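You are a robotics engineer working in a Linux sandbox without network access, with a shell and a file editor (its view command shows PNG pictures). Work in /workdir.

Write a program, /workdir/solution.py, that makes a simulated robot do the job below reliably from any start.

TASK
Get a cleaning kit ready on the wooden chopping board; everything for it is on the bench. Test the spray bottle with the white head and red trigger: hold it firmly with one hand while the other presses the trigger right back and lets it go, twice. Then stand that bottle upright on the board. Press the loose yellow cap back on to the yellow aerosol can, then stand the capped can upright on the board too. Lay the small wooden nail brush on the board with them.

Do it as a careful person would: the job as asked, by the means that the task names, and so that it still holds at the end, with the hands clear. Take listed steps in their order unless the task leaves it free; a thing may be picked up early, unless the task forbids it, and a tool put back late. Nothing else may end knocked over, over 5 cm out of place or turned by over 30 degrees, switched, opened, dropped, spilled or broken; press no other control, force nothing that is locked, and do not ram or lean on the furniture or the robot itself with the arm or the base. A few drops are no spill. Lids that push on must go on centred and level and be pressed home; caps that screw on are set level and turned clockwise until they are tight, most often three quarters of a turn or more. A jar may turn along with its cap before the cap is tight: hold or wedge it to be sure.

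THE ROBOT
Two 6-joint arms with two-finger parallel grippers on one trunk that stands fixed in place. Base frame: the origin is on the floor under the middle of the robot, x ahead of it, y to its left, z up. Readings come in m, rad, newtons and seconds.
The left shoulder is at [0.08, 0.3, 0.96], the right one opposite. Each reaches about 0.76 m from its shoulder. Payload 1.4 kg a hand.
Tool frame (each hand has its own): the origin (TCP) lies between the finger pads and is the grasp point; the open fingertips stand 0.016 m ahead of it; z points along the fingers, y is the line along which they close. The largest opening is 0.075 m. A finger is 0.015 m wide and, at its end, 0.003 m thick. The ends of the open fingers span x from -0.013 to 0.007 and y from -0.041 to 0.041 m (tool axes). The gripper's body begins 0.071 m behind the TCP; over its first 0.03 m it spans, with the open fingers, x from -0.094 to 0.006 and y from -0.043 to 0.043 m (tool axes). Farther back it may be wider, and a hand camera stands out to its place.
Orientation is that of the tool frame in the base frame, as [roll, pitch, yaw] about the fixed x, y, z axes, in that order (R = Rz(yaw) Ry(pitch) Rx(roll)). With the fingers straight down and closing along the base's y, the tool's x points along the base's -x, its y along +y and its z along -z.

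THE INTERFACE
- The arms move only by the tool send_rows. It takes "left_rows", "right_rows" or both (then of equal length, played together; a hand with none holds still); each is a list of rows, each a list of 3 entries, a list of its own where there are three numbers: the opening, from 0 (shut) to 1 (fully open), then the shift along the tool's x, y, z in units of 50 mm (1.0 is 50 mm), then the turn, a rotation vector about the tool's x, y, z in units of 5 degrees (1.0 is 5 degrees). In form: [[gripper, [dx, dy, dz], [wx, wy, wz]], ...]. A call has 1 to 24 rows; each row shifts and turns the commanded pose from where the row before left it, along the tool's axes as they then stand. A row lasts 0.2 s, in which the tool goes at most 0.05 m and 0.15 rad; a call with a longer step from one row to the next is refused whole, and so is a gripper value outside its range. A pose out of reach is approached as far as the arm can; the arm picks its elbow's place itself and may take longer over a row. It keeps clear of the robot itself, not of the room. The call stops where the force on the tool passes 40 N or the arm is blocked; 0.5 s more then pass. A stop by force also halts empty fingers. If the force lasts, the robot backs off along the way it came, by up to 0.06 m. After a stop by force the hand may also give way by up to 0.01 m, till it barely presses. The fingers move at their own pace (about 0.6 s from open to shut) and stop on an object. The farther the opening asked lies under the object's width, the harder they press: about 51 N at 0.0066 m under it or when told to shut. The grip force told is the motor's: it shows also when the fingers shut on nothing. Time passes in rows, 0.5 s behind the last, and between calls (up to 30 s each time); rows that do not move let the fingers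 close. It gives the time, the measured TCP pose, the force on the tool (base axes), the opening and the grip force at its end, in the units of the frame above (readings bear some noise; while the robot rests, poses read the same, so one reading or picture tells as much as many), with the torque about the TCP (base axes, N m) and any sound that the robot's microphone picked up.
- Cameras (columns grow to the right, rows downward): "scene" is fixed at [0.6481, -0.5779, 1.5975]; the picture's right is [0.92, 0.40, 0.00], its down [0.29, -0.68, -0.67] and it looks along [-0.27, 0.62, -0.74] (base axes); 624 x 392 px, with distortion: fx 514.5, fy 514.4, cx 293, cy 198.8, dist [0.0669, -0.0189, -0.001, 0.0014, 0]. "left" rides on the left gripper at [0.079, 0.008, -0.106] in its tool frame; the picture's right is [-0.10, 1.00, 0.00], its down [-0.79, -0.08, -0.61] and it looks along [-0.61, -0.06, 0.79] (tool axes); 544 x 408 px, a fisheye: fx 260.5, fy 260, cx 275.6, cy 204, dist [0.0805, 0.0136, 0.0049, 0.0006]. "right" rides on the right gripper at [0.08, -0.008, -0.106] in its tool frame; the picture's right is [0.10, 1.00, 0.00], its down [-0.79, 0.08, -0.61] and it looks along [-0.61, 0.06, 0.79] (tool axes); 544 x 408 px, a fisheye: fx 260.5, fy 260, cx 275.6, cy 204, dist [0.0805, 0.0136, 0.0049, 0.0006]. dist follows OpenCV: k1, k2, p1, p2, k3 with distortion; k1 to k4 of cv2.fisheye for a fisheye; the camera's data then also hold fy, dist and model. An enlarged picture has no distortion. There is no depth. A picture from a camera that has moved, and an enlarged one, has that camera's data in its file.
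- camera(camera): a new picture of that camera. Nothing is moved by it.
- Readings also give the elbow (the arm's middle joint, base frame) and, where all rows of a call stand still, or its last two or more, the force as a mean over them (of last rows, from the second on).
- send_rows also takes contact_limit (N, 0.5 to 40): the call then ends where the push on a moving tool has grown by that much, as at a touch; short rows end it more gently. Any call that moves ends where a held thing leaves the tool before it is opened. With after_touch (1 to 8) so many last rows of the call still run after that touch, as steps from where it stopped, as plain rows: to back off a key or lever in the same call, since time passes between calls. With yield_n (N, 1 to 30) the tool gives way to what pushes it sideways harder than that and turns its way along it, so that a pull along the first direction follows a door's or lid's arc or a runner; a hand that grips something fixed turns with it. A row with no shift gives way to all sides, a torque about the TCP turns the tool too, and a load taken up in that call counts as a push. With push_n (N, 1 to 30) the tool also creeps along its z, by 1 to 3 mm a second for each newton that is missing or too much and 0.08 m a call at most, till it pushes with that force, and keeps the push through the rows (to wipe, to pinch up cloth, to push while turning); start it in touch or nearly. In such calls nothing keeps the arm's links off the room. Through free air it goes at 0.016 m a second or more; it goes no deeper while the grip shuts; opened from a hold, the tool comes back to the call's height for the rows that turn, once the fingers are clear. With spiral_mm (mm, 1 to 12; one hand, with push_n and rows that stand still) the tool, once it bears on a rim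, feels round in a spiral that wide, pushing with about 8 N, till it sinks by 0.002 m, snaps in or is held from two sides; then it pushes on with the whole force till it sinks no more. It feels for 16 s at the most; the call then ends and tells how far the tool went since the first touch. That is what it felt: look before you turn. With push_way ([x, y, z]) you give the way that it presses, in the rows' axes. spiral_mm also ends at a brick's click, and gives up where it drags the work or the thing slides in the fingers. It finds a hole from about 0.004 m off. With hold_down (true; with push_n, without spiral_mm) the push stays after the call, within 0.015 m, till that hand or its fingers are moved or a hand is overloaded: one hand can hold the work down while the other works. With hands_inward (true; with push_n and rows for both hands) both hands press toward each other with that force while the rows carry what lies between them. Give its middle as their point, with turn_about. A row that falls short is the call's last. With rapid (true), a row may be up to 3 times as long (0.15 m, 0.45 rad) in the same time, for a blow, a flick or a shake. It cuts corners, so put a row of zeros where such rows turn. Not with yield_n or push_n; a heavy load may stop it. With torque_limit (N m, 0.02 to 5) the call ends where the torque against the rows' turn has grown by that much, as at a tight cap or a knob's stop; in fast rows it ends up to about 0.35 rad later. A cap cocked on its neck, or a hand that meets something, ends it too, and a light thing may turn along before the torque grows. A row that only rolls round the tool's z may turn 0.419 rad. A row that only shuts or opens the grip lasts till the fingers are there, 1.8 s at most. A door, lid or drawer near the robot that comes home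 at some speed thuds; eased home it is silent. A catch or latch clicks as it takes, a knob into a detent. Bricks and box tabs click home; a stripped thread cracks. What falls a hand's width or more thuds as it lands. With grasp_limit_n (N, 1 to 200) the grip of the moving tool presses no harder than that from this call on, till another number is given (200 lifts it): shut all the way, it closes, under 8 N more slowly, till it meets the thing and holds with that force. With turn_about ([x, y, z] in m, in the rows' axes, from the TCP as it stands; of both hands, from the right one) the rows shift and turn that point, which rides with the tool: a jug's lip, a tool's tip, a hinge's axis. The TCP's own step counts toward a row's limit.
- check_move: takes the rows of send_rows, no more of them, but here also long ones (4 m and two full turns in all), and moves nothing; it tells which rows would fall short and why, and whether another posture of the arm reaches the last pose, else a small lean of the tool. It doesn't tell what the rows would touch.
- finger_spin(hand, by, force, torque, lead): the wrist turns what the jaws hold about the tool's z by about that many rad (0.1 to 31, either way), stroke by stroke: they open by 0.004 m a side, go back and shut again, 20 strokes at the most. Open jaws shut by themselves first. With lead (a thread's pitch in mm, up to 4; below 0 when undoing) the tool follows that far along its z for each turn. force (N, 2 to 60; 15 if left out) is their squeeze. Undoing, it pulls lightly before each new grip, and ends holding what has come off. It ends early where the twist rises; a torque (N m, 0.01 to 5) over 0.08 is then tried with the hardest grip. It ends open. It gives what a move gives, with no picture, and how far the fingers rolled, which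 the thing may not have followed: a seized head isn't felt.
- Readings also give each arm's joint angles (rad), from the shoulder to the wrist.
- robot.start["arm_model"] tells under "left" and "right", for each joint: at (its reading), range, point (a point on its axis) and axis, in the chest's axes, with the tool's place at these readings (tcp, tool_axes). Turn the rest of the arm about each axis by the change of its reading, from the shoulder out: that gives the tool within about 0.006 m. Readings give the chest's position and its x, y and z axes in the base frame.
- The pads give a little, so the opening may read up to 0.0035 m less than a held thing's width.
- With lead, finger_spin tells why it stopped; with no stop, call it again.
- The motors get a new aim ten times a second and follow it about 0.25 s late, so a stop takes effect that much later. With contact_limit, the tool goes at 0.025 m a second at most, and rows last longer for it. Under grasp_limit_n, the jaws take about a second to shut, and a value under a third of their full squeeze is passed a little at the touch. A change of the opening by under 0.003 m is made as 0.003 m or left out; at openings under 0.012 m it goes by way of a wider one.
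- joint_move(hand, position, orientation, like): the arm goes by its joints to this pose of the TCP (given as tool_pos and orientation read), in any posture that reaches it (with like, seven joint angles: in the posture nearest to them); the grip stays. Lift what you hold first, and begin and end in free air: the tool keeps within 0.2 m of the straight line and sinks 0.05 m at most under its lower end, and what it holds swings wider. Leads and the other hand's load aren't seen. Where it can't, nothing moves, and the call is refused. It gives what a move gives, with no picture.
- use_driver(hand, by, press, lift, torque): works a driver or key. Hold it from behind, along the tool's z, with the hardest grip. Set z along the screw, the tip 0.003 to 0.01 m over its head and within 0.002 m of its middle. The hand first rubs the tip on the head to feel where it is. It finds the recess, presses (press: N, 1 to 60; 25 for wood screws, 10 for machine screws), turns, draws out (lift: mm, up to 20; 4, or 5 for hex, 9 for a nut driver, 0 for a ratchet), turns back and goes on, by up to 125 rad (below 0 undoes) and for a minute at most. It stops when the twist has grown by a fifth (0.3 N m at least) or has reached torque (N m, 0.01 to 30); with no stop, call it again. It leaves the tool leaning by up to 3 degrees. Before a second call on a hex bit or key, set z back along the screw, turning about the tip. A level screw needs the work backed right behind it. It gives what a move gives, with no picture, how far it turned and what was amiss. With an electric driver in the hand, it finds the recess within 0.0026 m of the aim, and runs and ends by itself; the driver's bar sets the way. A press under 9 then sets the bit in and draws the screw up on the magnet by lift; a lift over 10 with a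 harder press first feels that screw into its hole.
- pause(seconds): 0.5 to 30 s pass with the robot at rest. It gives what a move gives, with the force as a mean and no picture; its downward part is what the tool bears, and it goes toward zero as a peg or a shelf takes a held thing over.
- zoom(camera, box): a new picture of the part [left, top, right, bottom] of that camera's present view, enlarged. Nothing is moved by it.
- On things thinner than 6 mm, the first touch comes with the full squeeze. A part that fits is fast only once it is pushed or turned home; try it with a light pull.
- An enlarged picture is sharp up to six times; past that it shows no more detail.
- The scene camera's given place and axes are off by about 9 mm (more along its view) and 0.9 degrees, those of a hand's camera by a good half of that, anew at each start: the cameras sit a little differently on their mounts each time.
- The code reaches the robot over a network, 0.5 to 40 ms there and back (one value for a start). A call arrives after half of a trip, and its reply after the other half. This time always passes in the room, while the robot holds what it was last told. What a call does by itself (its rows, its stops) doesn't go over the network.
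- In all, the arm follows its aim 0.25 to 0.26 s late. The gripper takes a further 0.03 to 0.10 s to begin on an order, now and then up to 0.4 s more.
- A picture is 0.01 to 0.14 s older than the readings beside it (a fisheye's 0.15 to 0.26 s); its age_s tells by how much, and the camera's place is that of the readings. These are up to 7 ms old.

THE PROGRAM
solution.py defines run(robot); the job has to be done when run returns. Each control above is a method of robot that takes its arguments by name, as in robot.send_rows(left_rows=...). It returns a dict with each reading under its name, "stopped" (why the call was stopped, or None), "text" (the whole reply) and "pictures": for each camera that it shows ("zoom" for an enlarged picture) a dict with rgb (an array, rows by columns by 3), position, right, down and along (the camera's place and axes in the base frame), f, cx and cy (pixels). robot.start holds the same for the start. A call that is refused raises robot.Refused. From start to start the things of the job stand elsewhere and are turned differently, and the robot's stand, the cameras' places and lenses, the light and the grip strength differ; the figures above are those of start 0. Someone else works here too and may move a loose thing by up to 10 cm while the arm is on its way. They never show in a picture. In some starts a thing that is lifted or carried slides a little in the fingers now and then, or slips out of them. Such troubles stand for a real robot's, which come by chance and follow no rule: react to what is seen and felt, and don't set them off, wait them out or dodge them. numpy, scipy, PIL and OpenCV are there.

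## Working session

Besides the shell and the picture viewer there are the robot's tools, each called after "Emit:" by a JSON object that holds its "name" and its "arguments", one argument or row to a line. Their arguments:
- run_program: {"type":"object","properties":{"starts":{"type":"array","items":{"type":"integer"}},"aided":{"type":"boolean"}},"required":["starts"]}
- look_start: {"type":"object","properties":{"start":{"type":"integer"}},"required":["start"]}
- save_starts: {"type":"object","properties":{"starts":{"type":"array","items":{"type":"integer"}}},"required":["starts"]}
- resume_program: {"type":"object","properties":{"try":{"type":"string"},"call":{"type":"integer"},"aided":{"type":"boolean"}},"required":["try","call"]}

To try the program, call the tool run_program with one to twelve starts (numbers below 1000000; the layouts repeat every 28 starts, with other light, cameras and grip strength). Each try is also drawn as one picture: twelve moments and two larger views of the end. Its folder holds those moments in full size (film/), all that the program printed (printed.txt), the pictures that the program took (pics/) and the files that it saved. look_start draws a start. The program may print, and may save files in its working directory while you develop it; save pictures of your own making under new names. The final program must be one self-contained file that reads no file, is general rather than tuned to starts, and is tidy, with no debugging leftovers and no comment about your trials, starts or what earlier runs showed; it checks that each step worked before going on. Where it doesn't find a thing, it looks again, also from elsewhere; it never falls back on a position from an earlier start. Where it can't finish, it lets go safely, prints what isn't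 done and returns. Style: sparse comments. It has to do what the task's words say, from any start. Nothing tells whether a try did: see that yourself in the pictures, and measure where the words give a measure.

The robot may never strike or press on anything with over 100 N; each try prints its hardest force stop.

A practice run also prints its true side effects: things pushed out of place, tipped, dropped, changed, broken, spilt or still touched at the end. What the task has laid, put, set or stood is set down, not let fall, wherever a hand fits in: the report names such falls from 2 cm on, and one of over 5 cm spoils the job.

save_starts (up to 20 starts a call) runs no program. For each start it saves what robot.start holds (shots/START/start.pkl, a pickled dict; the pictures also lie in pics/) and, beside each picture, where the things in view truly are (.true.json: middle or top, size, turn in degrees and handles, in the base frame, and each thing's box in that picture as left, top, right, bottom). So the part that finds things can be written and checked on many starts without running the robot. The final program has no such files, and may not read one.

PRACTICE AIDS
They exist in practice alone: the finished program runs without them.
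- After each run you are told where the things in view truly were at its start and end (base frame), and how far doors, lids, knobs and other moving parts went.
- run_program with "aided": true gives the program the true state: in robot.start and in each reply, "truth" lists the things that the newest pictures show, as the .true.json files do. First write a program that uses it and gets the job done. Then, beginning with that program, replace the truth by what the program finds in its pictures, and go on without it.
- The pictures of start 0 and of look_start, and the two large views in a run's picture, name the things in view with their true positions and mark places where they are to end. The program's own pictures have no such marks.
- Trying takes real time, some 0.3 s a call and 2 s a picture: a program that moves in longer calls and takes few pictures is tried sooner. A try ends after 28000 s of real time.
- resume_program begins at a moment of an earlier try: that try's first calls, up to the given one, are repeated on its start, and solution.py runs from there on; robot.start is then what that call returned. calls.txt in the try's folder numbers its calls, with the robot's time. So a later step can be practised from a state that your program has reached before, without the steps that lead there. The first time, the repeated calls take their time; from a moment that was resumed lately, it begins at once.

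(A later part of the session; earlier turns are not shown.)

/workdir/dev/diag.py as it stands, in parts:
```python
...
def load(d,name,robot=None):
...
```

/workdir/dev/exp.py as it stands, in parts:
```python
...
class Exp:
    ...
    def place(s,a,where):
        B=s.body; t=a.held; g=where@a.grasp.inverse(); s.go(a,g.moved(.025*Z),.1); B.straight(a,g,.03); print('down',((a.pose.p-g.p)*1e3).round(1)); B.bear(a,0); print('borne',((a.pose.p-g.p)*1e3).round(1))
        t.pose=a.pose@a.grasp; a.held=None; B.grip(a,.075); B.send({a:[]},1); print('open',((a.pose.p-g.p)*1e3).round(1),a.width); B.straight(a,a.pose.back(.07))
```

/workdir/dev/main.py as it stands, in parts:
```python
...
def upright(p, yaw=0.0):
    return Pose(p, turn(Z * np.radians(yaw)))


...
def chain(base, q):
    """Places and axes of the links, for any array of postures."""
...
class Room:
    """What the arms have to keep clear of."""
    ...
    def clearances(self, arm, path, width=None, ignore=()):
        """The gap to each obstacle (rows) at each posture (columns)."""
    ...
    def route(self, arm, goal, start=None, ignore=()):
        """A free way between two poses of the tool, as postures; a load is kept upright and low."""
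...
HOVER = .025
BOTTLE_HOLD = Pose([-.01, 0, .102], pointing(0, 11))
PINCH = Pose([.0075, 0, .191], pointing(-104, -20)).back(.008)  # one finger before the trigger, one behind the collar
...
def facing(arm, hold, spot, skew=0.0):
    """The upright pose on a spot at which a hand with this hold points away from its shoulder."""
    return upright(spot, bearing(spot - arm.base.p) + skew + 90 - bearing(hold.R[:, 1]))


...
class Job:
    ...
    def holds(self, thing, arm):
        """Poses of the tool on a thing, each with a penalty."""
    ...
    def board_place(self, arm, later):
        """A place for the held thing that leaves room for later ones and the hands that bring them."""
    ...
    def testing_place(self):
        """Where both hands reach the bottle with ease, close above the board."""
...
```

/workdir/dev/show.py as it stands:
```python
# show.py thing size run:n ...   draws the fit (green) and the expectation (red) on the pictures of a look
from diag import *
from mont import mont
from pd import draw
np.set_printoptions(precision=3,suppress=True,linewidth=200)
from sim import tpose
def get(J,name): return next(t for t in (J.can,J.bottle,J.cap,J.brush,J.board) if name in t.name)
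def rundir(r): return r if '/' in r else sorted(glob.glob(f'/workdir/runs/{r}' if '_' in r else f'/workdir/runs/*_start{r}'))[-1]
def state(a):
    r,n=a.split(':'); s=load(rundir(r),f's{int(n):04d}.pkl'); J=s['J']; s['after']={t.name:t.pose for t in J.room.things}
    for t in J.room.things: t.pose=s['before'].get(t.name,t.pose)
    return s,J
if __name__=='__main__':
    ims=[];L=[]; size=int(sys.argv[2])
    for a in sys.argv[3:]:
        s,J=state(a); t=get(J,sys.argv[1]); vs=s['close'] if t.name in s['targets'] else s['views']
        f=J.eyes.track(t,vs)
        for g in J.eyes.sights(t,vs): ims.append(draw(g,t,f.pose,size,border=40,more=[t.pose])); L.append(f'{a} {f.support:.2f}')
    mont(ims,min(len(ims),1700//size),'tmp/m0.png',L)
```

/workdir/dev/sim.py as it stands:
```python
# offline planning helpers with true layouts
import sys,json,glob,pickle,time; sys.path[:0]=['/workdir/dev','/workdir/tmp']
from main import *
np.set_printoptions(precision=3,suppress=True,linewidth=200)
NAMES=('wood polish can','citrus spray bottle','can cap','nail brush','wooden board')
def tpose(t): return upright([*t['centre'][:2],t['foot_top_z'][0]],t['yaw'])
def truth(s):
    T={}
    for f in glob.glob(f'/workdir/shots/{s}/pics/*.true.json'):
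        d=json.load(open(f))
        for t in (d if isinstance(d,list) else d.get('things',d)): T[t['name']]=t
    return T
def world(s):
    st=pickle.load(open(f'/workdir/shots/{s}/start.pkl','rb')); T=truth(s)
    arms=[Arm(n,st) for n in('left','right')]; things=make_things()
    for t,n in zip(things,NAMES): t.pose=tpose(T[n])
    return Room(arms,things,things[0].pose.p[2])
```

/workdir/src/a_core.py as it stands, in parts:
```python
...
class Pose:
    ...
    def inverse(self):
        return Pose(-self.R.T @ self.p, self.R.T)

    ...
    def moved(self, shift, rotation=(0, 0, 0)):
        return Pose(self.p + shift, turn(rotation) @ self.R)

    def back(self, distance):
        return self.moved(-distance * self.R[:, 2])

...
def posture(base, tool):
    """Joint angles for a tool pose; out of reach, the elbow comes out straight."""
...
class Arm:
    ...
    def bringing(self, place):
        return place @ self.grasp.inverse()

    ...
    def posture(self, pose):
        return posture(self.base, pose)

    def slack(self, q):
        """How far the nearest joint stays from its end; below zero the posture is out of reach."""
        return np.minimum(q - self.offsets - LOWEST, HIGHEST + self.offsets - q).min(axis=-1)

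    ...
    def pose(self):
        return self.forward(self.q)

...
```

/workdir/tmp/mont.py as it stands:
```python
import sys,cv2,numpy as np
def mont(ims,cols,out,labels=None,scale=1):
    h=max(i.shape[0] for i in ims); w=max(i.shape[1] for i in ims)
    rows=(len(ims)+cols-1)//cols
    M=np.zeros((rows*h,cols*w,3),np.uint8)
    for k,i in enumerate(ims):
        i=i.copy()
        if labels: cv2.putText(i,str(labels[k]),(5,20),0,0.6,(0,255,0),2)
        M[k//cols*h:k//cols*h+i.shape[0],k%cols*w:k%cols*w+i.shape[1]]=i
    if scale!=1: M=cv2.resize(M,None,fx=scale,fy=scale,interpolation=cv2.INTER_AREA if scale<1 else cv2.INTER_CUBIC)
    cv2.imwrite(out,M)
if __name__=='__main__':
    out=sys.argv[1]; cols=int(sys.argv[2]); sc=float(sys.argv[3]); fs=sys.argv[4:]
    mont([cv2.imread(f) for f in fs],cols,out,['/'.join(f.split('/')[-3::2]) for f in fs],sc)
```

```bash
cd /workdir && cat > tmp/t8.py <<'E'
from show import *
def why(J,arm,goal):
    q=arm.posture(goal); print(arm.name,'from',arm.pose.p,arm.q,'to',goal.p,q,'slack',arm.slack(q).round(3),'\n',J.room.clearances(arm,np.array([arm.q,q])).T, J.room.route(arm,goal) is not None)
J=load(rundir('73'),'s0094.pkl')['J']; place=J.testing_place(); print(place.p,place.yaw,J.bottle.pose.p,J.bottle.pose.R[:,2],J.left.offsets,J.right.offsets)
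why(J,J.left,(J.bottle.pose@PINCH).back(STAND_OFF)); why(J,J.left,(place@PINCH).back(STAND_OFF))
J=load(rundir('81'),'s0033.pkl')['J']; a=J.right; print(a.offsets)
for tool,pen in J.holds(J.can,a):
    path=np.array([a.posture(tool.back(d)) for d in np.linspace(0,STAND_OFF,5)]); hold=J.can.pose.inverse()@tool
    print(round(pen,2),a.slack(path).min().round(2),J.room.clearances(a,path,FULL_OPENING,(J.can,J.left))[1:].min().round(3),a.slack(a.posture(facing(a,hold,J.board.pose.p+.05*Z)@hold)).round(2),end=' | ')
print()
J=load(rundir('71'),'s0270.pkl')['J']; a=J.left
for i in range(3):
    p=J.board_place(a,[]); print(p.p,p.yaw); why(J,a,a.bringing(p.moved(HOVER*Z)))
E
dev/py tmp/t8.py
```

```text
[0.47  0.14  0.907] 80.0 [0.467 0.131 0.908] [-0.01   0.06   0.998] [0.002 0.005 0.005 0.    0.014 0.011] [-0.005  0.001  0.003 -0.017  0.052 -0.044]
left from [0.339 0.23  1.131] [ 0.082 -0.336  1.7    1.083 -0.707  0.66 ] to [0.397 0.181 1.068] [-0.226 -0.198  2.943 -1.562 -0.179 -0.129] slack -0.032 
 [[0.108 0.526 0.082 0.445 0.303 0.241 0.111 0.092]
 [0.067 0.448 0.044 0.346 0.244 0.092 0.019 0.023]] False
left from [0.339 0.23  1.131] [ 0.082 -0.336  1.7    1.083 -0.707  0.66 ] to [0.4   0.179 1.069] [-0.244 -0.254  2.916 -1.445 -0.166 -0.064] slack 0.085 
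 [[0.108 0.526 0.082 0.445 0.303 0.241 0.111 0.092]
 [0.071 0.445 0.041 0.343 0.241 0.093 0.014 0.027]] True
[-0.001  0.002 -0.002 -0.017 -0.001  0.042]
0.2 0.33 0.05 -0.29 | 0.25 0.03 0.046 -0.29 | 0.3 0.19 0.046 -0.07 | 0.15 0.53 0.049 -0.29 | 0.2 0.68 0.05 -0.29 | 0.25 0.4 0.049 -0.07 | 0.1 0.8 0.048 -0.29 | 0.15 0.91 0.05 -0.29 | 0.2 0.71 0.053 -0.07 | 0.05 0.97 0.047 -0.29 | 0.1 1.09 0.043 -0.29 | 0.15 0.74 0.046 -0.07 | 0.0 0.91 0.041 -0.29 | 0.05 1.12 0.038 -0.29 | 0.1 0.69 0.041 -0.07 | 0.05 0.97 0.036 -0.29 | 0.1 1.09 0.036 -0.29 | 0.15 0.74 0.037 -0.07 | 0.1 0.8 0.034 -0.29 | 0.15 0.91 0.027 -0.29 | 0.2 0.71 0.035 -0.07 | 0.15 0.53 0.025 -0.29 | 0.2 0.68 0.021 -0.29 | 0.25 0.4 0.021 -0.07 | 0.2 0.34 0.017 -0.29 | 0.25 0.03 0.017 -0.29 | 0.3 0.19 0.01 -0.07 | 
[0.423 0.241 0.878] -1.9214906335576536
left from [0.499 0.394 0.906] [ 0.168  0.428  1.627  0.65   0.219 -0.43 ] to [0.422 0.241 0.931] [-0.189  0.081  1.968  0.614  0.072 -0.138] slack 0.947 
 [[0.022 0.163 0.086 0.076 0.455 0.217]
 [0.047 0.044 0.017 0.027 0.389 0.123]] False
[0.424 0.232 0.878] -23.124307250523746
left from [0.499 0.394 0.906] [ 0.168  0.428  1.627  0.65   0.219 -0.43 ] to [0.423 0.233 0.931] [-0.169  0.095  1.952  0.623 -0.11   0.207] slack 0.939 
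 [[0.022 0.163 0.086 0.076 0.455 0.217]
 [0.047 0.038 0.017 0.027 0.381 0.134]] False
[0.424 0.244 0.878] -1.3508195770220368
left from [0.499 0.394 0.906] [ 0.168  0.428  1.627  0.65   0.219 -0.43 ] to [0.423 0.245 0.931] [-0.179  0.084  1.965  0.615  0.072 -0.138] slack 0.947 
 [[0.022 0.163 0.086 0.076 0.455 0.217]
 [0.047 0.038 0.017 0.027 0.391 0.124]] True
```

```bash
cd /workdir && cat > tmp/t8.py <<'E'
from show import *
import main
J=load(rundir('71'),'s0270.pkl')['J']; a=J.left
p=J.board_place(a,[]); goal=a.bringing(p.moved(HOVER*Z))
old=Room.clearances; log=[]
def cl(s,arm,path,*x,**k):
    r=old(s,arm,path,*x,**k); log.append((path,r)); return r
Room.clearances=cl
J.room.route(a,goal)
for path,r in log[:40]:
    P=chain(a.base,path)[0][-1]; print(len(path),P[0],P[-1],r.min(1),(r.min(0)>.018).sum())
print(len(log),[(len(p),(r.min(0)>.018).sum()) for p,r in log if len(p)>100])
J=load(rundir('73'),'s0094.pkl')['J']
for so in (.075,.055,0):
  for dz in (0,.02):
    tools=[(J.right,BOTTLE_HOLD),(J.left,PINCH),(J.left,PINCH.back(so))]
    R=[(min(sl),x,y,yaw,*sl) for x,y,yaw in product(np.arange(.40,.66,.015),np.arange(-.1,.25,.015),range(20,101,5)) for pl in [upright([x,y,J.room.bench+.047+dz],yaw)] for sl in [[a.slack(a.posture(pl@t)) for a,t in tools]]]
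    R=np.array(sorted(R)[::-1]); print(so,dz,'\n',R[:4],(R[:,0]>.1).sum())
E
dev/py tmp/t8.py
```

```text
2 [0.499 0.394 0.906] [0.422 0.241 0.931] [0.022 0.044 0.017 0.027 0.389 0.123] 1
2 [0.499 0.394 0.906] [0.422 0.241 0.931] [0.022 0.044 0.017 0.027 0.389 0.123] 1
16 [0.499 0.394 0.906] [0.422 0.241 0.931] [0.022 0.04  0.014 0.019 0.389 0.123] 10
152 [0.499 0.394 0.906] [0.422 0.241 0.931] [-0.203 -0.028 -0.035 -0.019  0.293  0.003] 90
5 [0.499 0.394 0.906] [0.489 0.375 0.906] [0.022 0.146 0.071 0.059 0.451 0.201] 5
5 [0.485 0.367 0.906] [0.47  0.337 0.913] [0.022 0.116 0.043 0.028 0.441 0.173] 5
4 [0.432 0.261 0.931] [0.422 0.241 0.931] [0.047 0.04  0.016 0.027 0.389 0.123] 1
2 [0.47  0.337 0.913] [0.466 0.328 0.915] [0.028 0.11  0.037 0.022 0.439 0.167] 2
3 [0.463 0.319 0.922] [0.456 0.309 0.928] [0.038 0.092 0.023 0.021 0.43  0.155] 3
4 [0.456 0.309 0.928] [0.445 0.288 0.925] [0.04  0.075 0.012 0.021 0.419 0.143] 2
2 [0.466 0.328 0.915] [0.463 0.319 0.922] [0.031 0.1   0.029 0.021 0.434 0.163] 2
4 [0.445 0.288 0.925] [0.432 0.261 0.931] [0.04  0.05  0.02  0.021 0.403 0.131] 4
3 [0.489 0.375 0.906] [0.485 0.367 0.906] [0.022 0.139 0.066 0.053 0.45  0.195] 3
4 [0.445 0.283 0.926] [0.432 0.261 0.931] [0.042 0.05  0.02  0.022 0.403 0.131] 4
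2 [0.423 0.244 0.931] [0.422 0.241 0.931] [0.047 0.038 0.016 0.027 0.389 0.123] 0
4 [0.456 0.309 0.928] [0.445 0.283 0.926] [0.042 0.07  0.016 0.022 0.416 0.143] 3
3 [0.432 0.261 0.931] [0.423 0.244 0.931] [0.047 0.038 0.016 0.027 0.39  0.124] 1
3 [0.432 0.261 0.931] [0.423 0.243 0.925] [0.041 0.037 0.016 0.021 0.391 0.124] 1
2 [0.423 0.243 0.925] [0.422 0.241 0.931] [0.041 0.037 0.016 0.021 0.389 0.123] 0
5 [0.463 0.319 0.922] [0.445 0.288 0.925] [0.038 0.075 0.012 0.019 0.419 0.143] 3
4 [0.432 0.261 0.931] [0.422 0.241 0.926] [0.042 0.04  0.016 0.022 0.389 0.123] 1
5 [0.463 0.319 0.922] [0.445 0.283 0.926] [0.038 0.07  0.015 0.019 0.416 0.143] 4
2 [0.422 0.241 0.926] [0.422 0.241 0.931] [0.042 0.044 0.017 0.022 0.389 0.123] 0
2 [0.445 0.288 0.925] [0.445 0.283 0.926] [0.04  0.07  0.023 0.021 0.416 0.143] 2
5 [0.466 0.328 0.915] [0.445 0.288 0.925] [0.031 0.075 0.014 0.016 0.419 0.143] 2
6 [0.445 0.283 0.926] [0.423 0.244 0.931] [0.042 0.038 0.015 0.022 0.39  0.124] 3
2 [0.47  0.337 0.913] [0.466 0.329 0.914] [0.028 0.11  0.037 0.022 0.439 0.167] 2
6 [0.445 0.283 0.926] [0.422 0.241 0.931] [0.042 0.04  0.015 0.022 0.389 0.123] 3
5 [0.466 0.329 0.914] [0.445 0.288 0.925] [0.03  0.075 0.014 0.016 0.419 0.143] 2
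6 [0.445 0.283 0.926] [0.423 0.243 0.925] [0.041 0.037 0.015 0.021 0.391 0.124] 3
6 [0.466 0.328 0.915] [0.445 0.283 0.926] [0.031 0.07  0.016 0.016 0.416 0.143] 3
4 [0.432 0.261 0.931] [0.418 0.242 0.923] [0.039 0.04  0.018 0.019 0.391 0.119] 2
6 [0.466 0.329 0.914] [0.445 0.283 0.926] [0.03  0.07  0.016 0.016 0.416 0.143] 3
3 [0.418 0.242 0.923] [0.422 0.241 0.931] [0.039 0.038 0.017 0.019 0.389 0.119] 2
6 [0.47  0.337 0.913] [0.445 0.288 0.925] [0.028 0.075 0.013 0.016 0.419 0.143] 3
6 [0.445 0.288 0.925] [0.423 0.244 0.931] [0.04  0.038 0.016 0.021 0.39  0.124] 4
6 [0.456 0.309 0.928] [0.432 0.261 0.931] [0.044 0.05  0.015 0.024 0.403 0.131] 5
7 [0.47  0.337 0.913] [0.445 0.283 0.926] [0.028 0.07  0.015 0.016 0.416 0.143] 4
7 [0.445 0.288 0.925] [0.422 0.241 0.931] [0.04  0.04  0.015 0.021 0.389 0.123] 4
6 [0.463 0.337 0.927] [0.445 0.288 0.925] [0.04  0.075 0.014 0.021 0.419 0.143] 5
607 [(152, np.int64(90)), (402, np.int64(233)), (902, np.int64(515))]
0.075 0 
 [[ 0.361  0.655 -0.1   45.     0.958  0.452  0.361]
 [ 0.359  0.655 -0.1   50.     0.875  0.541  0.359]
 [ 0.356  0.655 -0.1   55.     0.771  0.608  0.356]
 [ 0.353  0.655 -0.1   60.     0.67   0.642  0.353]] 826
0.075 0.02 
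 [[ 0.418  0.655 -0.1   50.     0.847  0.501  0.418]
 [ 0.417  0.655 -0.1   55.     0.769  0.569  0.417]
 [ 0.415  0.655 -0.1   60.     0.67   0.618  0.415]
 [ 0.414  0.655 -0.1   65.     0.555  0.65   0.414]] 2281
0.055 0 
 [[ 0.436  0.655 -0.1   45.     0.958  0.452  0.436]
 [ 0.431  0.655 -0.1   50.     0.875  0.541  0.431]
 [ 0.427  0.655 -0.1   55.     0.771  0.608  0.427]
 [ 0.423  0.655 -0.1   60.     0.67   0.642  0.423]] 1498
0.055 0.02 
 [[ 0.49   0.655 -0.1   50.     0.847  0.501  0.49 ]
 [ 0.487  0.655 -0.1   55.     0.769  0.569  0.487]
 [ 0.484  0.655 -0.1   60.     0.67   0.618  0.484]
 [ 0.482  0.655 -0.1   65.     0.555  0.65   0.482]] 2982
0 0 
 [[ 0.642  0.655 -0.1   60.     0.67   0.642  0.642]
 [ 0.619  0.655 -0.085 55.     0.799  0.619  0.619]
 [ 0.613  0.655 -0.085 60.     0.698  0.613  0.613]
 [ 0.608  0.655 -0.1   55.     0.771  0.608  0.608]] 3956
0 0.02 
 [[ 0.663  0.655 -0.085 60.     0.663  0.674  0.674]
 [ 0.662  0.64  -0.1   55.     0.774  0.662  0.662]
 [ 0.658  0.64  -0.1   60.     0.673  0.658  0.658]
 [ 0.652  0.655 -0.07  55.     0.74   0.652  0.652]] 4390
```

```bash
cd /workdir && wc -l src/*.py && cat src/a_core.py src/b_things.py
```

```text
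  469 src/a_core.py
  125 src/b_things.py
  129 src/c_motion.py
   91 src/d_room.py
  249 src/e_eyes.py
  418 src/f_job.py
 1481 total
"""Gets the cleaning kit ready: tests the spray bottle, caps the can, and puts both and the brush on the board."""
from contextlib import suppress
from copy import copy
from itertools import product

import cv2
import numpy as np
from scipy.linalg import block_diag, eigvalsh
from scipy.ndimage import gaussian_filter, maximum_filter
from scipy.sparse import coo_matrix
from scipy.sparse.csgraph import connected_components, dijkstra
from scipy.spatial.distance import cdist
from scipy.spatial.transform import Rotation

X, Y, Z = np.eye(3)


# ---------------------------------------------------------------- geometry

def unit(v):
    return v / (np.linalg.norm(v, axis=-1, keepdims=True) + 1e-12)


def turn(vector):
    return Rotation.from_rotvec(vector).as_matrix()


def turn_vector(matrix):
    return Rotation.from_matrix(matrix).as_rotvec()


def cross_matrix(v):
    return np.cross(np.eye(3), v[..., None, :])


def bearing(v):
    return np.degrees(np.arctan2(v[1], v[0]))


def wrap(degrees, period=360):
    return (degrees + period / 2) % period - period / 2


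class Pose:
    def __init__(self, p=(0, 0, 0), R=np.eye(3)):
        self.p, self.R = np.array(p, float), np.array(R, float)

    def __matmul__(self, other):
        return Pose(self(other.p), self.R @ other.R)

    def __call__(self, points):
        return np.asarray(points) @ self.R.T + self.p

    def inverse(self):
        return Pose(-self.R.T @ self.p, self.R.T)

    def local(self, points):
        return (np.asarray(points) - self.p) @ self.R

    def moved(self, shift, rotation=(0, 0, 0)):
        return Pose(self.p + shift, turn(rotation) @ self.R)

    def back(self, distance):
        return self.moved(-distance * self.R[:, 2])

    def toward(self, other, part):
        return self.moved(part * (other.p - self.p), part * turn_vector(other.R @ self.R.T))

    def gap(self, other):
        return np.linalg.norm(other.p - self.p), np.linalg.norm(turn_vector(other.R @ self.R.T))

    @property
    def yaw(self):
        return bearing(self.R[:, 0])

    @property
    def tilt(self):
        return np.degrees(np.arccos(np.clip(self.R[2, 2], -1, 1)))


def upright(p, yaw=0.0):
    return Pose(p, turn(Z * np.radians(yaw)))


def pointing(heading, dip, roll=0.0):
    """Tool axes for fingers that point along a heading and dip below the level (degrees)."""
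    return turn(Z * np.radians(heading)) @ turn(Y * np.radians(90 + dip)) @ turn(Z * np.radians(roll))


# ---------------------------------------------------------------- arms

LINKS = np.array([[.02, 0, 0], [0, 0, .264], [-.06, 0, .245], [0, 0, .074], [0, 0, 0], [.0445, 0, .166]])
AXES = np.array([Z, Y, Y, Y, -X, Z])
LOWEST = np.array([-2.5, -1.53, .53, -1.53, -1.53, -2.05])
HIGHEST = np.array([2.5, 2.05, 3.0, 1.53, 1.53, 2.05])
STIFFNESS = np.array([80, 80, 80, 10, 10, 10.])
FRICTION = np.array([.004, .010, .011, .008, .006, .006])  # how far a moving joint trails its aim
FULL_OPENING = .075
FINGERTIP = np.array([.005, 0, .016])


def balls(*rows):
    """Rows of balls from a first to a last one (x, y, z and radius in mm), with their number."""
    return np.vstack([np.linspace(first, last, count) for first, last, count in rows]) / 1000


LINK_BALLS = [(1, balls(((0, 0, 50, 42), (0, 0, 264, 48), 5))),
              (2, balls(((-50, 0, 30, 42), (-60, 0, 245, 36), 6))),
              (3, balls(((-35, 0, 35, 34), (-60, 0, 74, 40), 2))),
              (6, balls(((-44, 0, -168, 34), (-44, 0, -110, 33), 3))),
              (6, balls(*[((x, -36, -82, 13), (x, 36, -82, 13), 4) for x in (-6, -45, -84)])),
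              (6, balls(((0, 0, -122, 9), (64, 0, -124, 11), 5)))]
FINGER_BALLS = balls(((4, 2, 13, 3), (-3, 14, -62, 12), 7), ((-3, 2, 13, 3), (-50, 8, -44, 8), 6),
                     ((-30, 14, -60, 12), (-88, 14, -64, 12), 4))


def chain(base, q):
    """Places and axes of the links, for any array of postures."""
    q = np.asarray(q)
    p, R, places, frames = base.p + np.zeros(q.shape[:-1] + (3,)), base.R, [], []
    for j, (K, link) in enumerate(zip(cross_matrix(AXES), LINKS)):
        angle = q[..., j, None, None]
        R = R @ (np.eye(3) + np.sin(angle) * K + (1 - np.cos(angle)) * (K @ K))
        places.append(p)
        frames.append(R)
        p = p + R @ link
    return places + [p], frames + [R]


def tool_pose(base, q):
    places, frames = chain(base, q)
    return Pose(places[-1], frames[-1])


def posture(base, tool):
    """Joint angles for a tool pose; out of reach, the elbow comes out straight."""
    tool = base.inverse() @ tool
    wrist = tool(-LINKS[5])
    swing = np.arctan2(wrist[1], wrist[0])
    c, s = np.cos(swing), np.sin(swing)
    x, _, z = tool.R.T @ [[c, -s, 0], [s, c, 0], [0, 0, 1]]
    dip = np.arctan2(-z[2], z[0])
    x0 = np.array([-np.sin(dip), 0, -np.cos(dip)])
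    out = np.hypot(*wrist[:2]) - LINKS[0, 0] - LINKS[3, 2] * np.cos(dip)
    up = wrist[2] + LINKS[3, 2] * np.sin(dip)
    upper, fore = np.linalg.norm(LINKS[1:3], axis=1)
    bend = np.arccos(np.clip((out ** 2 + up ** 2 - upper ** 2 - fore ** 2) / (2 * upper * fore), -1, 1))
    shoulder = np.arctan2(out, up) - np.arctan2(fore * np.sin(bend), upper + fore * np.cos(bend))
    elbow = bend - np.arctan2(LINKS[2, 0], LINKS[2, 2])
    return np.array([swing, shoulder, elbow, dip + np.pi / 2 - shoulder - elbow,
                     np.arcsin(np.clip(z[1], -1, 1)), np.arctan2(np.cross(x0, x) @ z, x0 @ x)])


def jacobian(base, q, point):
    places, frames = chain(base, q)
    axes = np.array([R @ axis for R, axis in zip(frames, AXES)])
    return np.c_[np.cross(axes, point - np.array(places[:6])), axes].T


class Arm:
    """One arm: its errors as far as they are known, its last readings, and what it holds."""

    # joint zeros, the camera's mount (shift, turn), the whole arm about its first tool position (shift, turn)
    ERROR_SPREAD = [.005] * 3 + [.045] * 3 + [.004, .004, .008] + [.006] * 3 + [.003] * 3 + [.006] * 3

    def __init__(self, name, start):
        self.name, self.side = name, 1 if name == "left" else -1
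        shoulder = np.array(start["arm_model"][name]["point"][0]) * [1, 1, 0]
        self.given_base = Pose(shoulder + np.round(start["chest position"], 2))
        self.read(start)
        self.command, self.opening = self.reading, 1.0
        self.anchor = self.reading.p
        self.anchor_by_joint = jacobian(self.given_base, posture(self.given_base, self.reading), self.anchor)[:3]
        self.play = np.zeros(6)
        self.set_errors(np.zeros(len(self.ERROR_SPREAD)))
        self.given_mount, self.pictures = Pose(), 0
        self.note_mount(View(start["pictures"][name]).given)
        self.cast = np.zeros(3, np.float32)
        self.near = self.held = self.grasp = self.gripped_at = None
        self.load = 0.0

    def set_errors(self, errors):
        self.offsets, (mount_shift, mount_turn, shift, tilt) = errors[:6], errors[6:].reshape(4, 3)
        self.mount_error = Pose(mount_shift, turn(mount_turn))
        anchor = self.anchor + shift - self.anchor_by_joint @ self.offsets
        self.base = Pose(anchor, turn(tilt)) @ Pose(-self.anchor) @ self.given_base

    def read(self, reply):
        angles = reply[f"{self.name}_orientation"]
        self.reading = Pose(reply[f"{self.name}_tool_pos"], Rotation.from_euler("xyz", angles).as_matrix())
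        self.width = reply[f"{self.name}_gripper_width"]

    def hold(self, thing):
        """Shutting, the fingers centre a thing and turn its flat sides to their own."""
        grasp = self.pose.inverse() @ thing.pose
        if thing.period:
            grasp = Pose(R=turn(np.cross(grasp.R[:, 1], Y) * np.sign(grasp.R[1, 1]))) @ grasp
        self.grasp = grasp.moved(-Y * grasp(grasp.inverse().p * Z))
        self.held, self.gripped_at = thing, self.grasp.inverse().p

    def bringing(self, place):
        return place @ self.grasp.inverse()

    def check_hold(self):
        thing = self.held
        if thing:
            thing.pose = self.pose @ self.grasp
            if self.width < thing.width - .012:
                self.held, self.load, self.command = None, 0.0, self.reading
                raise Unfinished(f"the {thing.name} slipped out of the fingers")

    def note_mount(self, camera):
        self.pictures += 1
        self.given_mount = self.given_mount.toward(self.reading.inverse() @ camera, 1 / self.pictures)

    def forward(self, q):
        return tool_pose(self.base, q)

    def posture(self, pose):
        return posture(self.base, pose)

    def slack(self, q):
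        """How far the nearest joint stays from its end; below zero the posture is out of reach."""
        return np.minimum(q - self.offsets - LOWEST, HIGHEST + self.offsets - q).min(axis=-1)

    def aim_for(self, q):
        return tool_pose(self.given_base, np.clip(q - self.offsets - self.play, LOWEST, HIGHEST))

    @property
    def aimed(self):
        return posture(self.given_base, self.command) + self.offsets + self.play

    @property
    def q(self):
        return posture(self.given_base, self.reading) + self.offsets + self.play

    @property
    def pose(self):
        return self.forward(self.q)

    @property
    def mount(self):
        return self.given_mount @ self.mount_error

    def solids(self, q, width, loaded=False):
        """The arm as groups of balls: their centres and their radii."""
        places, frames = chain(self.base, q)
        groups = LINK_BALLS + [(6, (FINGER_BALLS + [0, width / 2, 0, 0]) * [1, side, 1, 1]) for side in (1, -1)]
        groups.append((6, np.array([[*self.mount(-.014 * Z), .022]])))
        if loaded and self.held:
            groups.append((6, np.pad(self.grasp(self.held.shell), ((0, 0), (0, 1)))))
        return [(places[link][..., None, :] + group[:, :3] @ frames[link].mT, group[:, 3]) for link, group in groups]

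    def balls(self, q, width=None, loaded=True):
        centres, radii = zip(*self.solids(q, self.width if width is None else width, loaded))
        return np.concatenate(centres, axis=-2), np.concatenate(radii)

    def give(self, q):
        """How far the soft joints must be aimed past q for each newton of load."""
        point = self.grasp(self.held.middle) if self.held else FINGERTIP
        return jacobian(self.base, q, self.forward(q)(point))[2] / STIFFNESS

    def lean(self, q):
        return self.load * self.give(q)

    @property
    def lead(self):
        return self.aimed - self.q - self.lean(self.q)

    def reckon(self, wanted):
        """Rows only shift the command, and its sum drifts; how a move has missed its end tells which way."""
        miss = self.pose.gap(self.forward(wanted))[0]
        self.command = self.aim_for(self.aimed + (self.q - wanted) * .6 / max(1, miss / .01))


# ---------------------------------------------------------------- cameras

class View:
    """A picture, with the lens and the best known pose of its camera."""

    doubt = .004

    def __init__(self, picture, arm=None):
        self.rgb, self.arm = np.ascontiguousarray(picture["rgb"]), arm
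        axes = np.array([picture["right"], picture["down"], picture["along"]]).T
        self.given = self.pose = Pose(picture["position"], Rotation.from_matrix(axes).as_matrix())
        self.f = np.array([picture["f"], picture.get("fy", picture["f"])])
        self.centre = np.array([picture["cx"], picture["cy"]])
        self.fisheye = picture.get("model") == "fisheye"
        self.dist = np.array(picture.get("dist", np.zeros(5)), float)
        self.size = np.array(self.rgb.shape[1::-1])
        self.play = np.zeros(6)

    def update(self):
        """Places a hand's camera by the arm's errors; gives how its pose changes with them."""
        arm = self.arm
        q = posture(arm.given_base, self.given @ arm.given_mount.inverse()) + arm.offsets + self.play
        self.pose = arm.forward(q) @ arm.mount
        by_play = jacobian(arm.base, q, self.pose.p)
        by_error = np.c_[by_play, block_diag(self.pose.R, self.pose.R), np.eye(6)]
        by_error[:3, :6] -= arm.anchor_by_joint
        by_error[:3, -3:] = cross_matrix(arm.anchor - self.pose.p)
        return by_play, by_error

    def pinned(self, shift):
        view = copy(self)
        view.pose, view.doubt = self.pose.moved(-shift), 0.0
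        return view

    def project(self, points):
        x, y, z = np.moveaxis(self.pose.local(points), -1, 0)
        k = self.dist
        if self.fisheye:
            r = np.hypot(x, y) + 1e-12
            angle = np.minimum(np.arctan2(r, z), 1.7)
            scale = angle * np.polyval([*k[::-1], 1], angle ** 2) / r
            u, v = x * scale, y * scale
        else:
            x, y = x / np.maximum(z, .005), y / np.maximum(z, .005)
            r2 = np.minimum(x * x + y * y, 1)
            scale = 1 + r2 * (k[0] + r2 * (k[1] + r2 * k[4]))
            u = x * scale + 2 * k[2] * x * y + k[3] * (r2 + 2 * x * x)
            v = y * scale + 2 * k[3] * x * y + k[2] * (r2 + 2 * y * y)
        return np.stack([u, v], axis=-1) * self.f + self.centre

    def rays(self, pixels):
        """Lines of sight in the camera's own axes."""
        undistort = cv2.fisheye.undistortPoints if self.fisheye else cv2.undistortPoints
        flat = undistort(((pixels - self.centre) / self.f)[:, None], np.eye(3), self.dist)[:, 0]
        return unit(np.c_[flat, np.ones(len(flat))])

    def find_features(self):
        grey = cv2.cvtColor(self.rgb, cv2.COLOR_RGB2GRAY)
        gripper = cv2.morphologyEx(np.uint8(self.rgb.max(axis=2) < 70), cv2.MORPH_OPEN, np.ones((5, 5)))
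        gripper[:int(.4 * len(gripper))] = 0
        keys, marks = cv2.SIFT_create(1300, contrastThreshold=.012).detectAndCompute(
            grey, 1 - cv2.dilate(gripper, np.ones((13, 13))))
        if len(keys) < 2:
            keys, marks = [cv2.KeyPoint(*self.centre, 1)] * 2, np.ones((2, 128), np.float32)
        self.pixels = np.array([key.pt for key in keys]) - .25
        self.marks = np.sqrt(marks / marks.sum(axis=1, keepdims=True))
        self.sights = self.rays(self.pixels)


def best_pairs(likeness):
    j = likeness.argmax(axis=1)
    i = np.arange(len(j))
    second, first = np.partition(likeness, -2, axis=1)[:, -2:].T
    keep = (likeness.argmax(axis=0)[j] == i) & (1 - first < .64 * (1 - second)) & (first > .85)
    return i[keep], j[keep]


def match(a, b):
    likeness = a.marks @ b.marks.T
    planes = unit(np.cross(a.sights @ a.pose.R.T, b.pose.p - a.pose.p))
    likeness[np.abs(np.float32(planes) @ np.float32(b.pose.R @ b.sights.T)) > .25] = 0
    i, j = best_pairs(likeness)
    keep = np.linalg.norm(a.pixels[i] - b.pixels[j], axis=1) > 2
    i, j = i[keep], j[keep]
    if len(i) >= 15:
        _, keep = cv2.findEssentialMat(a.sights[i, :2] / a.sights[i, 2:], b.sights[j, :2] / b.sights[j, 2:],
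                                       np.eye(3), cv2.USAC_ACCURATE, .999, .005)
        if keep is not None and keep.sum() >= 15:
            return i[keep[:, 0] > 0], j[keep[:, 0] > 0]
    return i[:0], j[:0]


def sight_errors(points, places, axes, sights, f):
    """Misses in pixels, and how they change with the points and with the cameras' poses."""
    across = unit(np.cross(sights, Y))
    basis = f * np.stack([across, np.cross(sights, across)], axis=1) @ np.swapaxes(axes, -1, -2)
    depth = np.linalg.norm(points - places, axis=1)
    way = unit(points - places)
    miss = basis @ way[..., None]
    by_point = (basis - miss * way[:, None]) / depth[:, None, None]
    return miss, by_point, np.concatenate([-by_point, basis @ cross_matrix(way)], axis=2), depth


def sum_by(index, values, shape):
    total = np.zeros(shape + values.shape[1:])
    np.add.at(total, index, values)
    return total


class Landmarks:
    """Points of the room seen by both hands. Adjusting them calibrates the joints and the cameras' mounts."""

    PLAY_SPREAD = np.full(6, .003)

    def __init__(self, views, arms):
        for view in views:
            view.find_features()
        first = np.cumsum([0] + [len(view.pixels) for view in views])
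        links = np.hstack([np.array(match(views[a], views[b])) + first[[a, b], None]
                           for a in range(len(views)) for b in range(a)])
        labels = connected_components(coo_matrix((np.ones(links.shape[1]), links), (first[-1],) * 2), False)[1]
        used = np.bincount(labels)[labels] > 1
        if used.sum() < 300:
            raise Unfinished("too few landmarks to calibrate the arms by")
        seer = np.repeat(np.arange(len(views)), np.diff(first))[used]
        point = np.unique(labels[used], return_inverse=True)[1]
        points, miss, spread = self.adjust(views, arms, seer, point, np.vstack([v.sights for v in views])[used])
        sure = (np.bincount(point, miss < 1) >= 3) & (spread < .03)
        kept = sure[point] & (miss < 1)
        self.points, self.marks = points[point[kept]], np.vstack([v.marks for v in views])[used][kept]
        self.cloud = points[sure & (spread < .005)]

    def adjust(self, views, arms, seer, point, sights):
        n, m, k = point.max() + 1, len(views), len(Arm.ERROR_SPREAD)
        spread = np.r_[Arm.ERROR_SPREAD * 2, np.tile(self.PLAY_SPREAD, m)]
        errors, points = np.zeros(len(spread)), None
        for step in range(28):
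            by_error = np.zeros((m, 6, len(errors)))
            for i, view in enumerate(views):
                of_arm, own = k * arms.index(view.arm) + np.arange(k), 2 * k + 6 * i + np.arange(6)
                view.arm.set_errors(errors[of_arm])
                view.play = errors[own]
                by_error[i][:, own], by_error[i][:, of_arm] = view.update()
            by_error = by_error.reshape(6 * m, -1)
            places, axes = np.array([v.pose.p for v in views])[seer], np.array([v.pose.R for v in views])[seer]
            if points is None:
                way = axes @ sights[..., None]
                off_line = np.eye(3) - .997 * way @ way.mT
                points = np.linalg.solve(sum_by(point, off_line, (n,)),
                                         sum_by(point, off_line @ (places[..., None] + .7 * way), (n,)))[..., 0]
            miss, by_point, by_pose, depth = sight_errors(points[point], places, axes, sights, views[0].f[0])
            scale = max(.7, 25 * .75 ** step)
            weight = 3 / (scale ** 2 + miss.mT @ miss)
            damping = 2 * np.eye(3) / depth[:, None, None] ** 2
            point_cov = np.linalg.inv(sum_by(point, weight * by_point.mT @ by_point + damping, (n,)))
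            point_slope = sum_by(point, weight * by_point.mT @ miss, (n,))
            coupling = sum_by((point, seer), weight * by_pose.mT @ by_point, (n, m)).reshape(n, 6 * m, 3)
            gain = coupling @ point_cov
            curve = block_diag(*sum_by(seer, weight * by_pose.mT @ by_pose, (m,)))
            curve -= np.tensordot(gain, coupling, ([0, 2], [0, 2]))
            slope = sum_by(seer, weight * by_pose.mT @ miss, (m,)).ravel() - (gain @ point_slope).sum(axis=0)[:, 0]
            change = -np.linalg.solve(by_error.T @ curve @ by_error + np.diag(spread ** -2),
                                      by_error.T @ slope + errors / spread ** 2)
            shift = -(point_cov @ (point_slope + coupling.mT @ (by_error @ change)[:, None]))[..., 0]
            errors = errors + change
            points += shift / np.maximum(1, np.linalg.norm(shift, axis=1, keepdims=True) / .2)
        return points, np.linalg.norm(miss[..., 0], axis=1), np.sqrt(np.trace(point_cov, axis1=1, axis2=2))

    def locate(self, view):
        """Corrects a new view for the joints' play."""
        view.update()
        view.find_features()
        expected = unit(view.pose.local(self.points))
        ahead = np.flatnonzero(expected[:, 2] > .4)
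        if len(ahead) < 20:
            return
        likeness = view.marks @ self.marks[ahead].T
        likeness[np.float32(view.sights) @ np.float32(expected[ahead].T) < np.cos(.03)] = 0
        i = np.flatnonzero(likeness.max(axis=1) > .9)
        points = self.points[ahead[likeness[i].argmax(axis=1)]]
        if len(i) < 15:
            return
        for scale in (4, 2, 1, 1, .8, .8):
            by_play, _ = view.update()
            miss, _, by_pose, _ = sight_errors(points, view.pose.p, view.pose.R, view.sights[i], view.f[0])
            J, weight = by_pose @ by_play, 1 / (scale ** 2 + miss.mT @ miss)
            view.play = view.play - np.linalg.solve(
                (weight * J.mT @ J).sum(axis=0) + np.diag(self.PLAY_SPREAD ** -2),
                (weight * J.mT @ miss).sum(axis=0)[:, 0] + view.play / self.PLAY_SPREAD ** 2)
        view.update()


class Unfinished(Exception):
    """A step can't be done."""


# ---------------------------------------------------------------- things

BOARD_TOP = .022
CAP_SEAT = .204

# How strongly a colour shows: weights of log red, green and blue, and the least and the most that counts.
COLOURS = {"yellow": ([-1.5, 3, -1.5], .15, .7), "red": ([2, -3, 1], .2, 1), "tan": ([1, 0, -1], -.3, .3),
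           "white": ([.4, 0, .6], 0, 20), "brown": ([2, -2.5, -.7], -20, 0), "wood": ([4, 0, -4], -9, 9),
           "planed": ([5, 0, -2.5], 0, 20), "any": ([0, 0, 0], 0, 0)}
BENCH_HUE = [.13, 0, -.19]
TELLING = ("yellow", "red", "tan", "brown")


def outside(a, b):
    return np.hypot(np.maximum(a, 0), np.maximum(b, 0)) + np.minimum(np.maximum(a, b), 0)


class Part:
    """A solid given by its level sections: height, least x, greatest x and half width, in mm."""

    def __init__(self, colour, roundness, *sections, ends=(1, 1), top="any"):
        self.colour, self.top, self.roundness = colour, top, roundness
        self.z, low, high, wide = np.array(sections, float).T / 1000
        self.sections = (low + high) / 2, (high - low) / 2, wide
        angles = (np.arange(96) + .5) * np.pi / 48
        ring = np.array([(1 - roundness) * np.sign(v) + roundness * v for v in (np.cos(angles), np.sin(angles))])
        lengths = np.hypot(*(ring - np.roll(ring, 1, axis=1)) * [[self.sections[1].max()], [wide.max()]])
        spaced = np.linspace(0, lengths.sum(), int(np.clip(lengths.sum() / .004, 16, 120)), endpoint=False)
        u, v = (np.interp(spaced, np.cumsum(lengths), side, period=lengths.sum()) for side in ring)
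        z = np.unique(np.hstack([np.linspace(a, b, int((b - a) / .004) + 2) for a, b in zip(self.z, self.z[1:])]))
        x, long, wide = self.section(z[:, None])
        self.rings = rings = np.stack(np.broadcast_arrays(x + long * u, wide * v, z[:, None]), axis=-1)

        along = np.roll(rings, -1, axis=1) - rings
        sides = unit(np.cross(along[1:] + along[:-1], np.diff(rings + along / 2, axis=0)))
        faces = np.concatenate([sides[:1], sides, sides[-1:]])
        faces[0], faces[-1] = -Z if ends[0] else faces[0], Z if ends[1] else faces[-1]
        self.edges = np.concatenate([rings + along / 2, (rings[1:] + rings[:-1]) / 2]).reshape(-1, 3)
        self.faces = np.concatenate([faces[:-1], sides, faces[1:], np.roll(sides, 1, axis=1)]).reshape(2, -1, 3)

    def section(self, z):
        return [np.interp(z, self.z, values) for values in self.sections]

    def level_distance(self, x, y, z):
        middle, long, wide = self.section(z)
        corner = self.roundness * np.minimum(long, wide)
        return outside(np.abs(x - middle) - long + corner, np.abs(y) - wide + corner) - corner

    def distance(self, points):
        x, y, z = np.moveaxis(points, -1, 0)
        return outside(self.level_distance(x, y, z), np.maximum(self.z[0] - z, z - self.z[-1]))

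    def outline(self, eye):
        """Points on the silhouette and on creases as an eye sees them, their normals and the colours inside."""
        away = (self.faces * (self.edges - eye)).sum(axis=2)
        silhouette = away[0] * away[1] < 0
        sharp = self.faces.prod(axis=0).sum(axis=1) < .3
        on_top = (self.faces[1, :, 2] == 1) & (away[1] < 0)
        far_rim = sharp & on_top & (self.roundness == 1)
        on = np.where(silhouette, ~far_rim, sharp & (away[0] < 0))
        normals = (self.faces[0].T * away[1] - self.faces[1].T * away[0]) * np.sign(away[1])
        return self.edges[on], unit(normals.T[on]), np.where(silhouette & ~on_top, self.colour, self.top)[on]


class Thing:
    """Its origin is the middle of its foot; it looks the same after a turn by its period."""

    def __init__(self, name, parts, period, middle=0.0, weight=0.0, width=0.0, squeeze=200, leeway=.012):
        self.name, self.period, self.middle, self.flat = name, period, middle * Z, not middle
        self.weight, self.width, self.squeeze, self.leeway = weight, width, squeeze, leeway
        self.opening = min(width + .025, FULL_OPENING)
        self.pose, self.doubt = None, np.inf
        self.build(parts)

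    def build(self, parts):
        self.parts = parts
        self.shell = np.vstack([part.rings[[*range(0, len(part.rings) - 1, 8), -1], ::4].reshape(-1, 3)
                                for part in parts])

    def distance(self, points, pose=None):
        local = (pose or self.pose).local(points)
        distance = np.linalg.norm(local - np.clip(local, self.shell.min(axis=0), self.shell.max(axis=0)), axis=-1)
        near = distance < .05
        distance[near] = np.min([part.distance(local[near]) for part in self.parts], axis=0)
        return distance

    def outline(self, pose, eye):
        """The unhidden edges for an eye: points, outward normals, and the colours inside."""
        eye = pose.local(eye)
        points, normals, colours = map(np.concatenate, zip(*[part.outline(eye) for part in self.parts if part.colour]))
        gaps = self.distance(points + np.geomspace(.001, .1, 12)[:, None, None] * unit(eye - points), Pose())
        seen = gaps.min(axis=0) > np.minimum(gaps[0], 0) - .0015
        return pose(points[seen]), normals[seen] @ pose.R.T, colours[seen]


def turned(colour, *profile, **options):
    return Part(colour, 1, *[(z, -radius, radius, radius) for z, radius in profile], **options)


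BOTTLE = [Part("any", .8, (0, -43, 43, 24), (5, -45, 45, 26.5), (88, -45, 45, 26.5), (104, -41, 42.5, 25), ends=(1, 0)),
          Part("tan", .8, (104, -41, 42.5, 25), (118, -31.5, 40, 23), (128, -22.5, 36.5, 21.5), (138, -14, 34.5, 20),
               (148, -7, 34.5, 18.5), (158, -1, 38, 17.5), (173, 7, 43, 16), (180, 12, 37.5, 14), ends=(0, 0)),
          Part("white", 1, (184, 10, 41, 16), (202, 10, 41, 16)),
          Part("white", .4, (216, -14, 57, 11.5), (222, -18, 59, 13), (236, -16, 56, 11.5), (240.5, -2, 52, 9.5)),
          Part("red", .3, (219.5, -30, -19, 8), (235, -30, -19, 8)),
          Part("red", .3, (173, -27, -19.5, 6), (197, -19, -10, 7.5), (216, -15, -3, 7.5), ends=(1, 0))]
CAN = [turned("any", (0, 27), (4, 27.5), ends=(1, 0)), turned("white", (4, 27.5), (31.5, 27.5)),
       turned("any", (31.5, 27.5), (62, 27.5), ends=(0, 0)), turned("yellow", (62, 26.7), (199, 26.7), ends=(0, 1)),
       turned("any", (199, 28), (202.5, 28), (203, 24.5), (212, 21), (218, 13.5), ends=(0, 0)),
       turned("white", (223, 8), (233.5, 8))]
CAP = [turned("yellow", (1, 27.5), (39.5, 27.3))]
CAPPED_CAN = CAN[:4] + [turned("yellow", (204, 27.2), (243, 27))]
BRUSH = [Part(None, .3, (0, -43, 43, 14), (14, -43, 43, 14)),
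         Part("brown", .35, (14, -46, 46, 17), (16, -47, 47, 17.5), (30, -47, 47, 17.5), (34, -44, 44, 14), top="brown")]
BOARD = [Part("wood", .12, (1, -129.5, 129.5, 89.5), (21, -129.5, 129.5, 89.5), top="planed")]


def make_things():
    return (Thing("can", CAN, 0, middle=.1, weight=3.7, width=.055, leeway=.03),
            Thing("spray bottle", BOTTLE, 360, middle=.07, weight=2, width=.053, squeeze=30),
            Thing("cap", CAP, 0, middle=.02, weight=.1, width=.055, squeeze=15, leeway=.009),
            Thing("nail brush", BRUSH, 180, middle=.02, weight=.4, width=.035),
            Thing("board", BOARD, 180))
```

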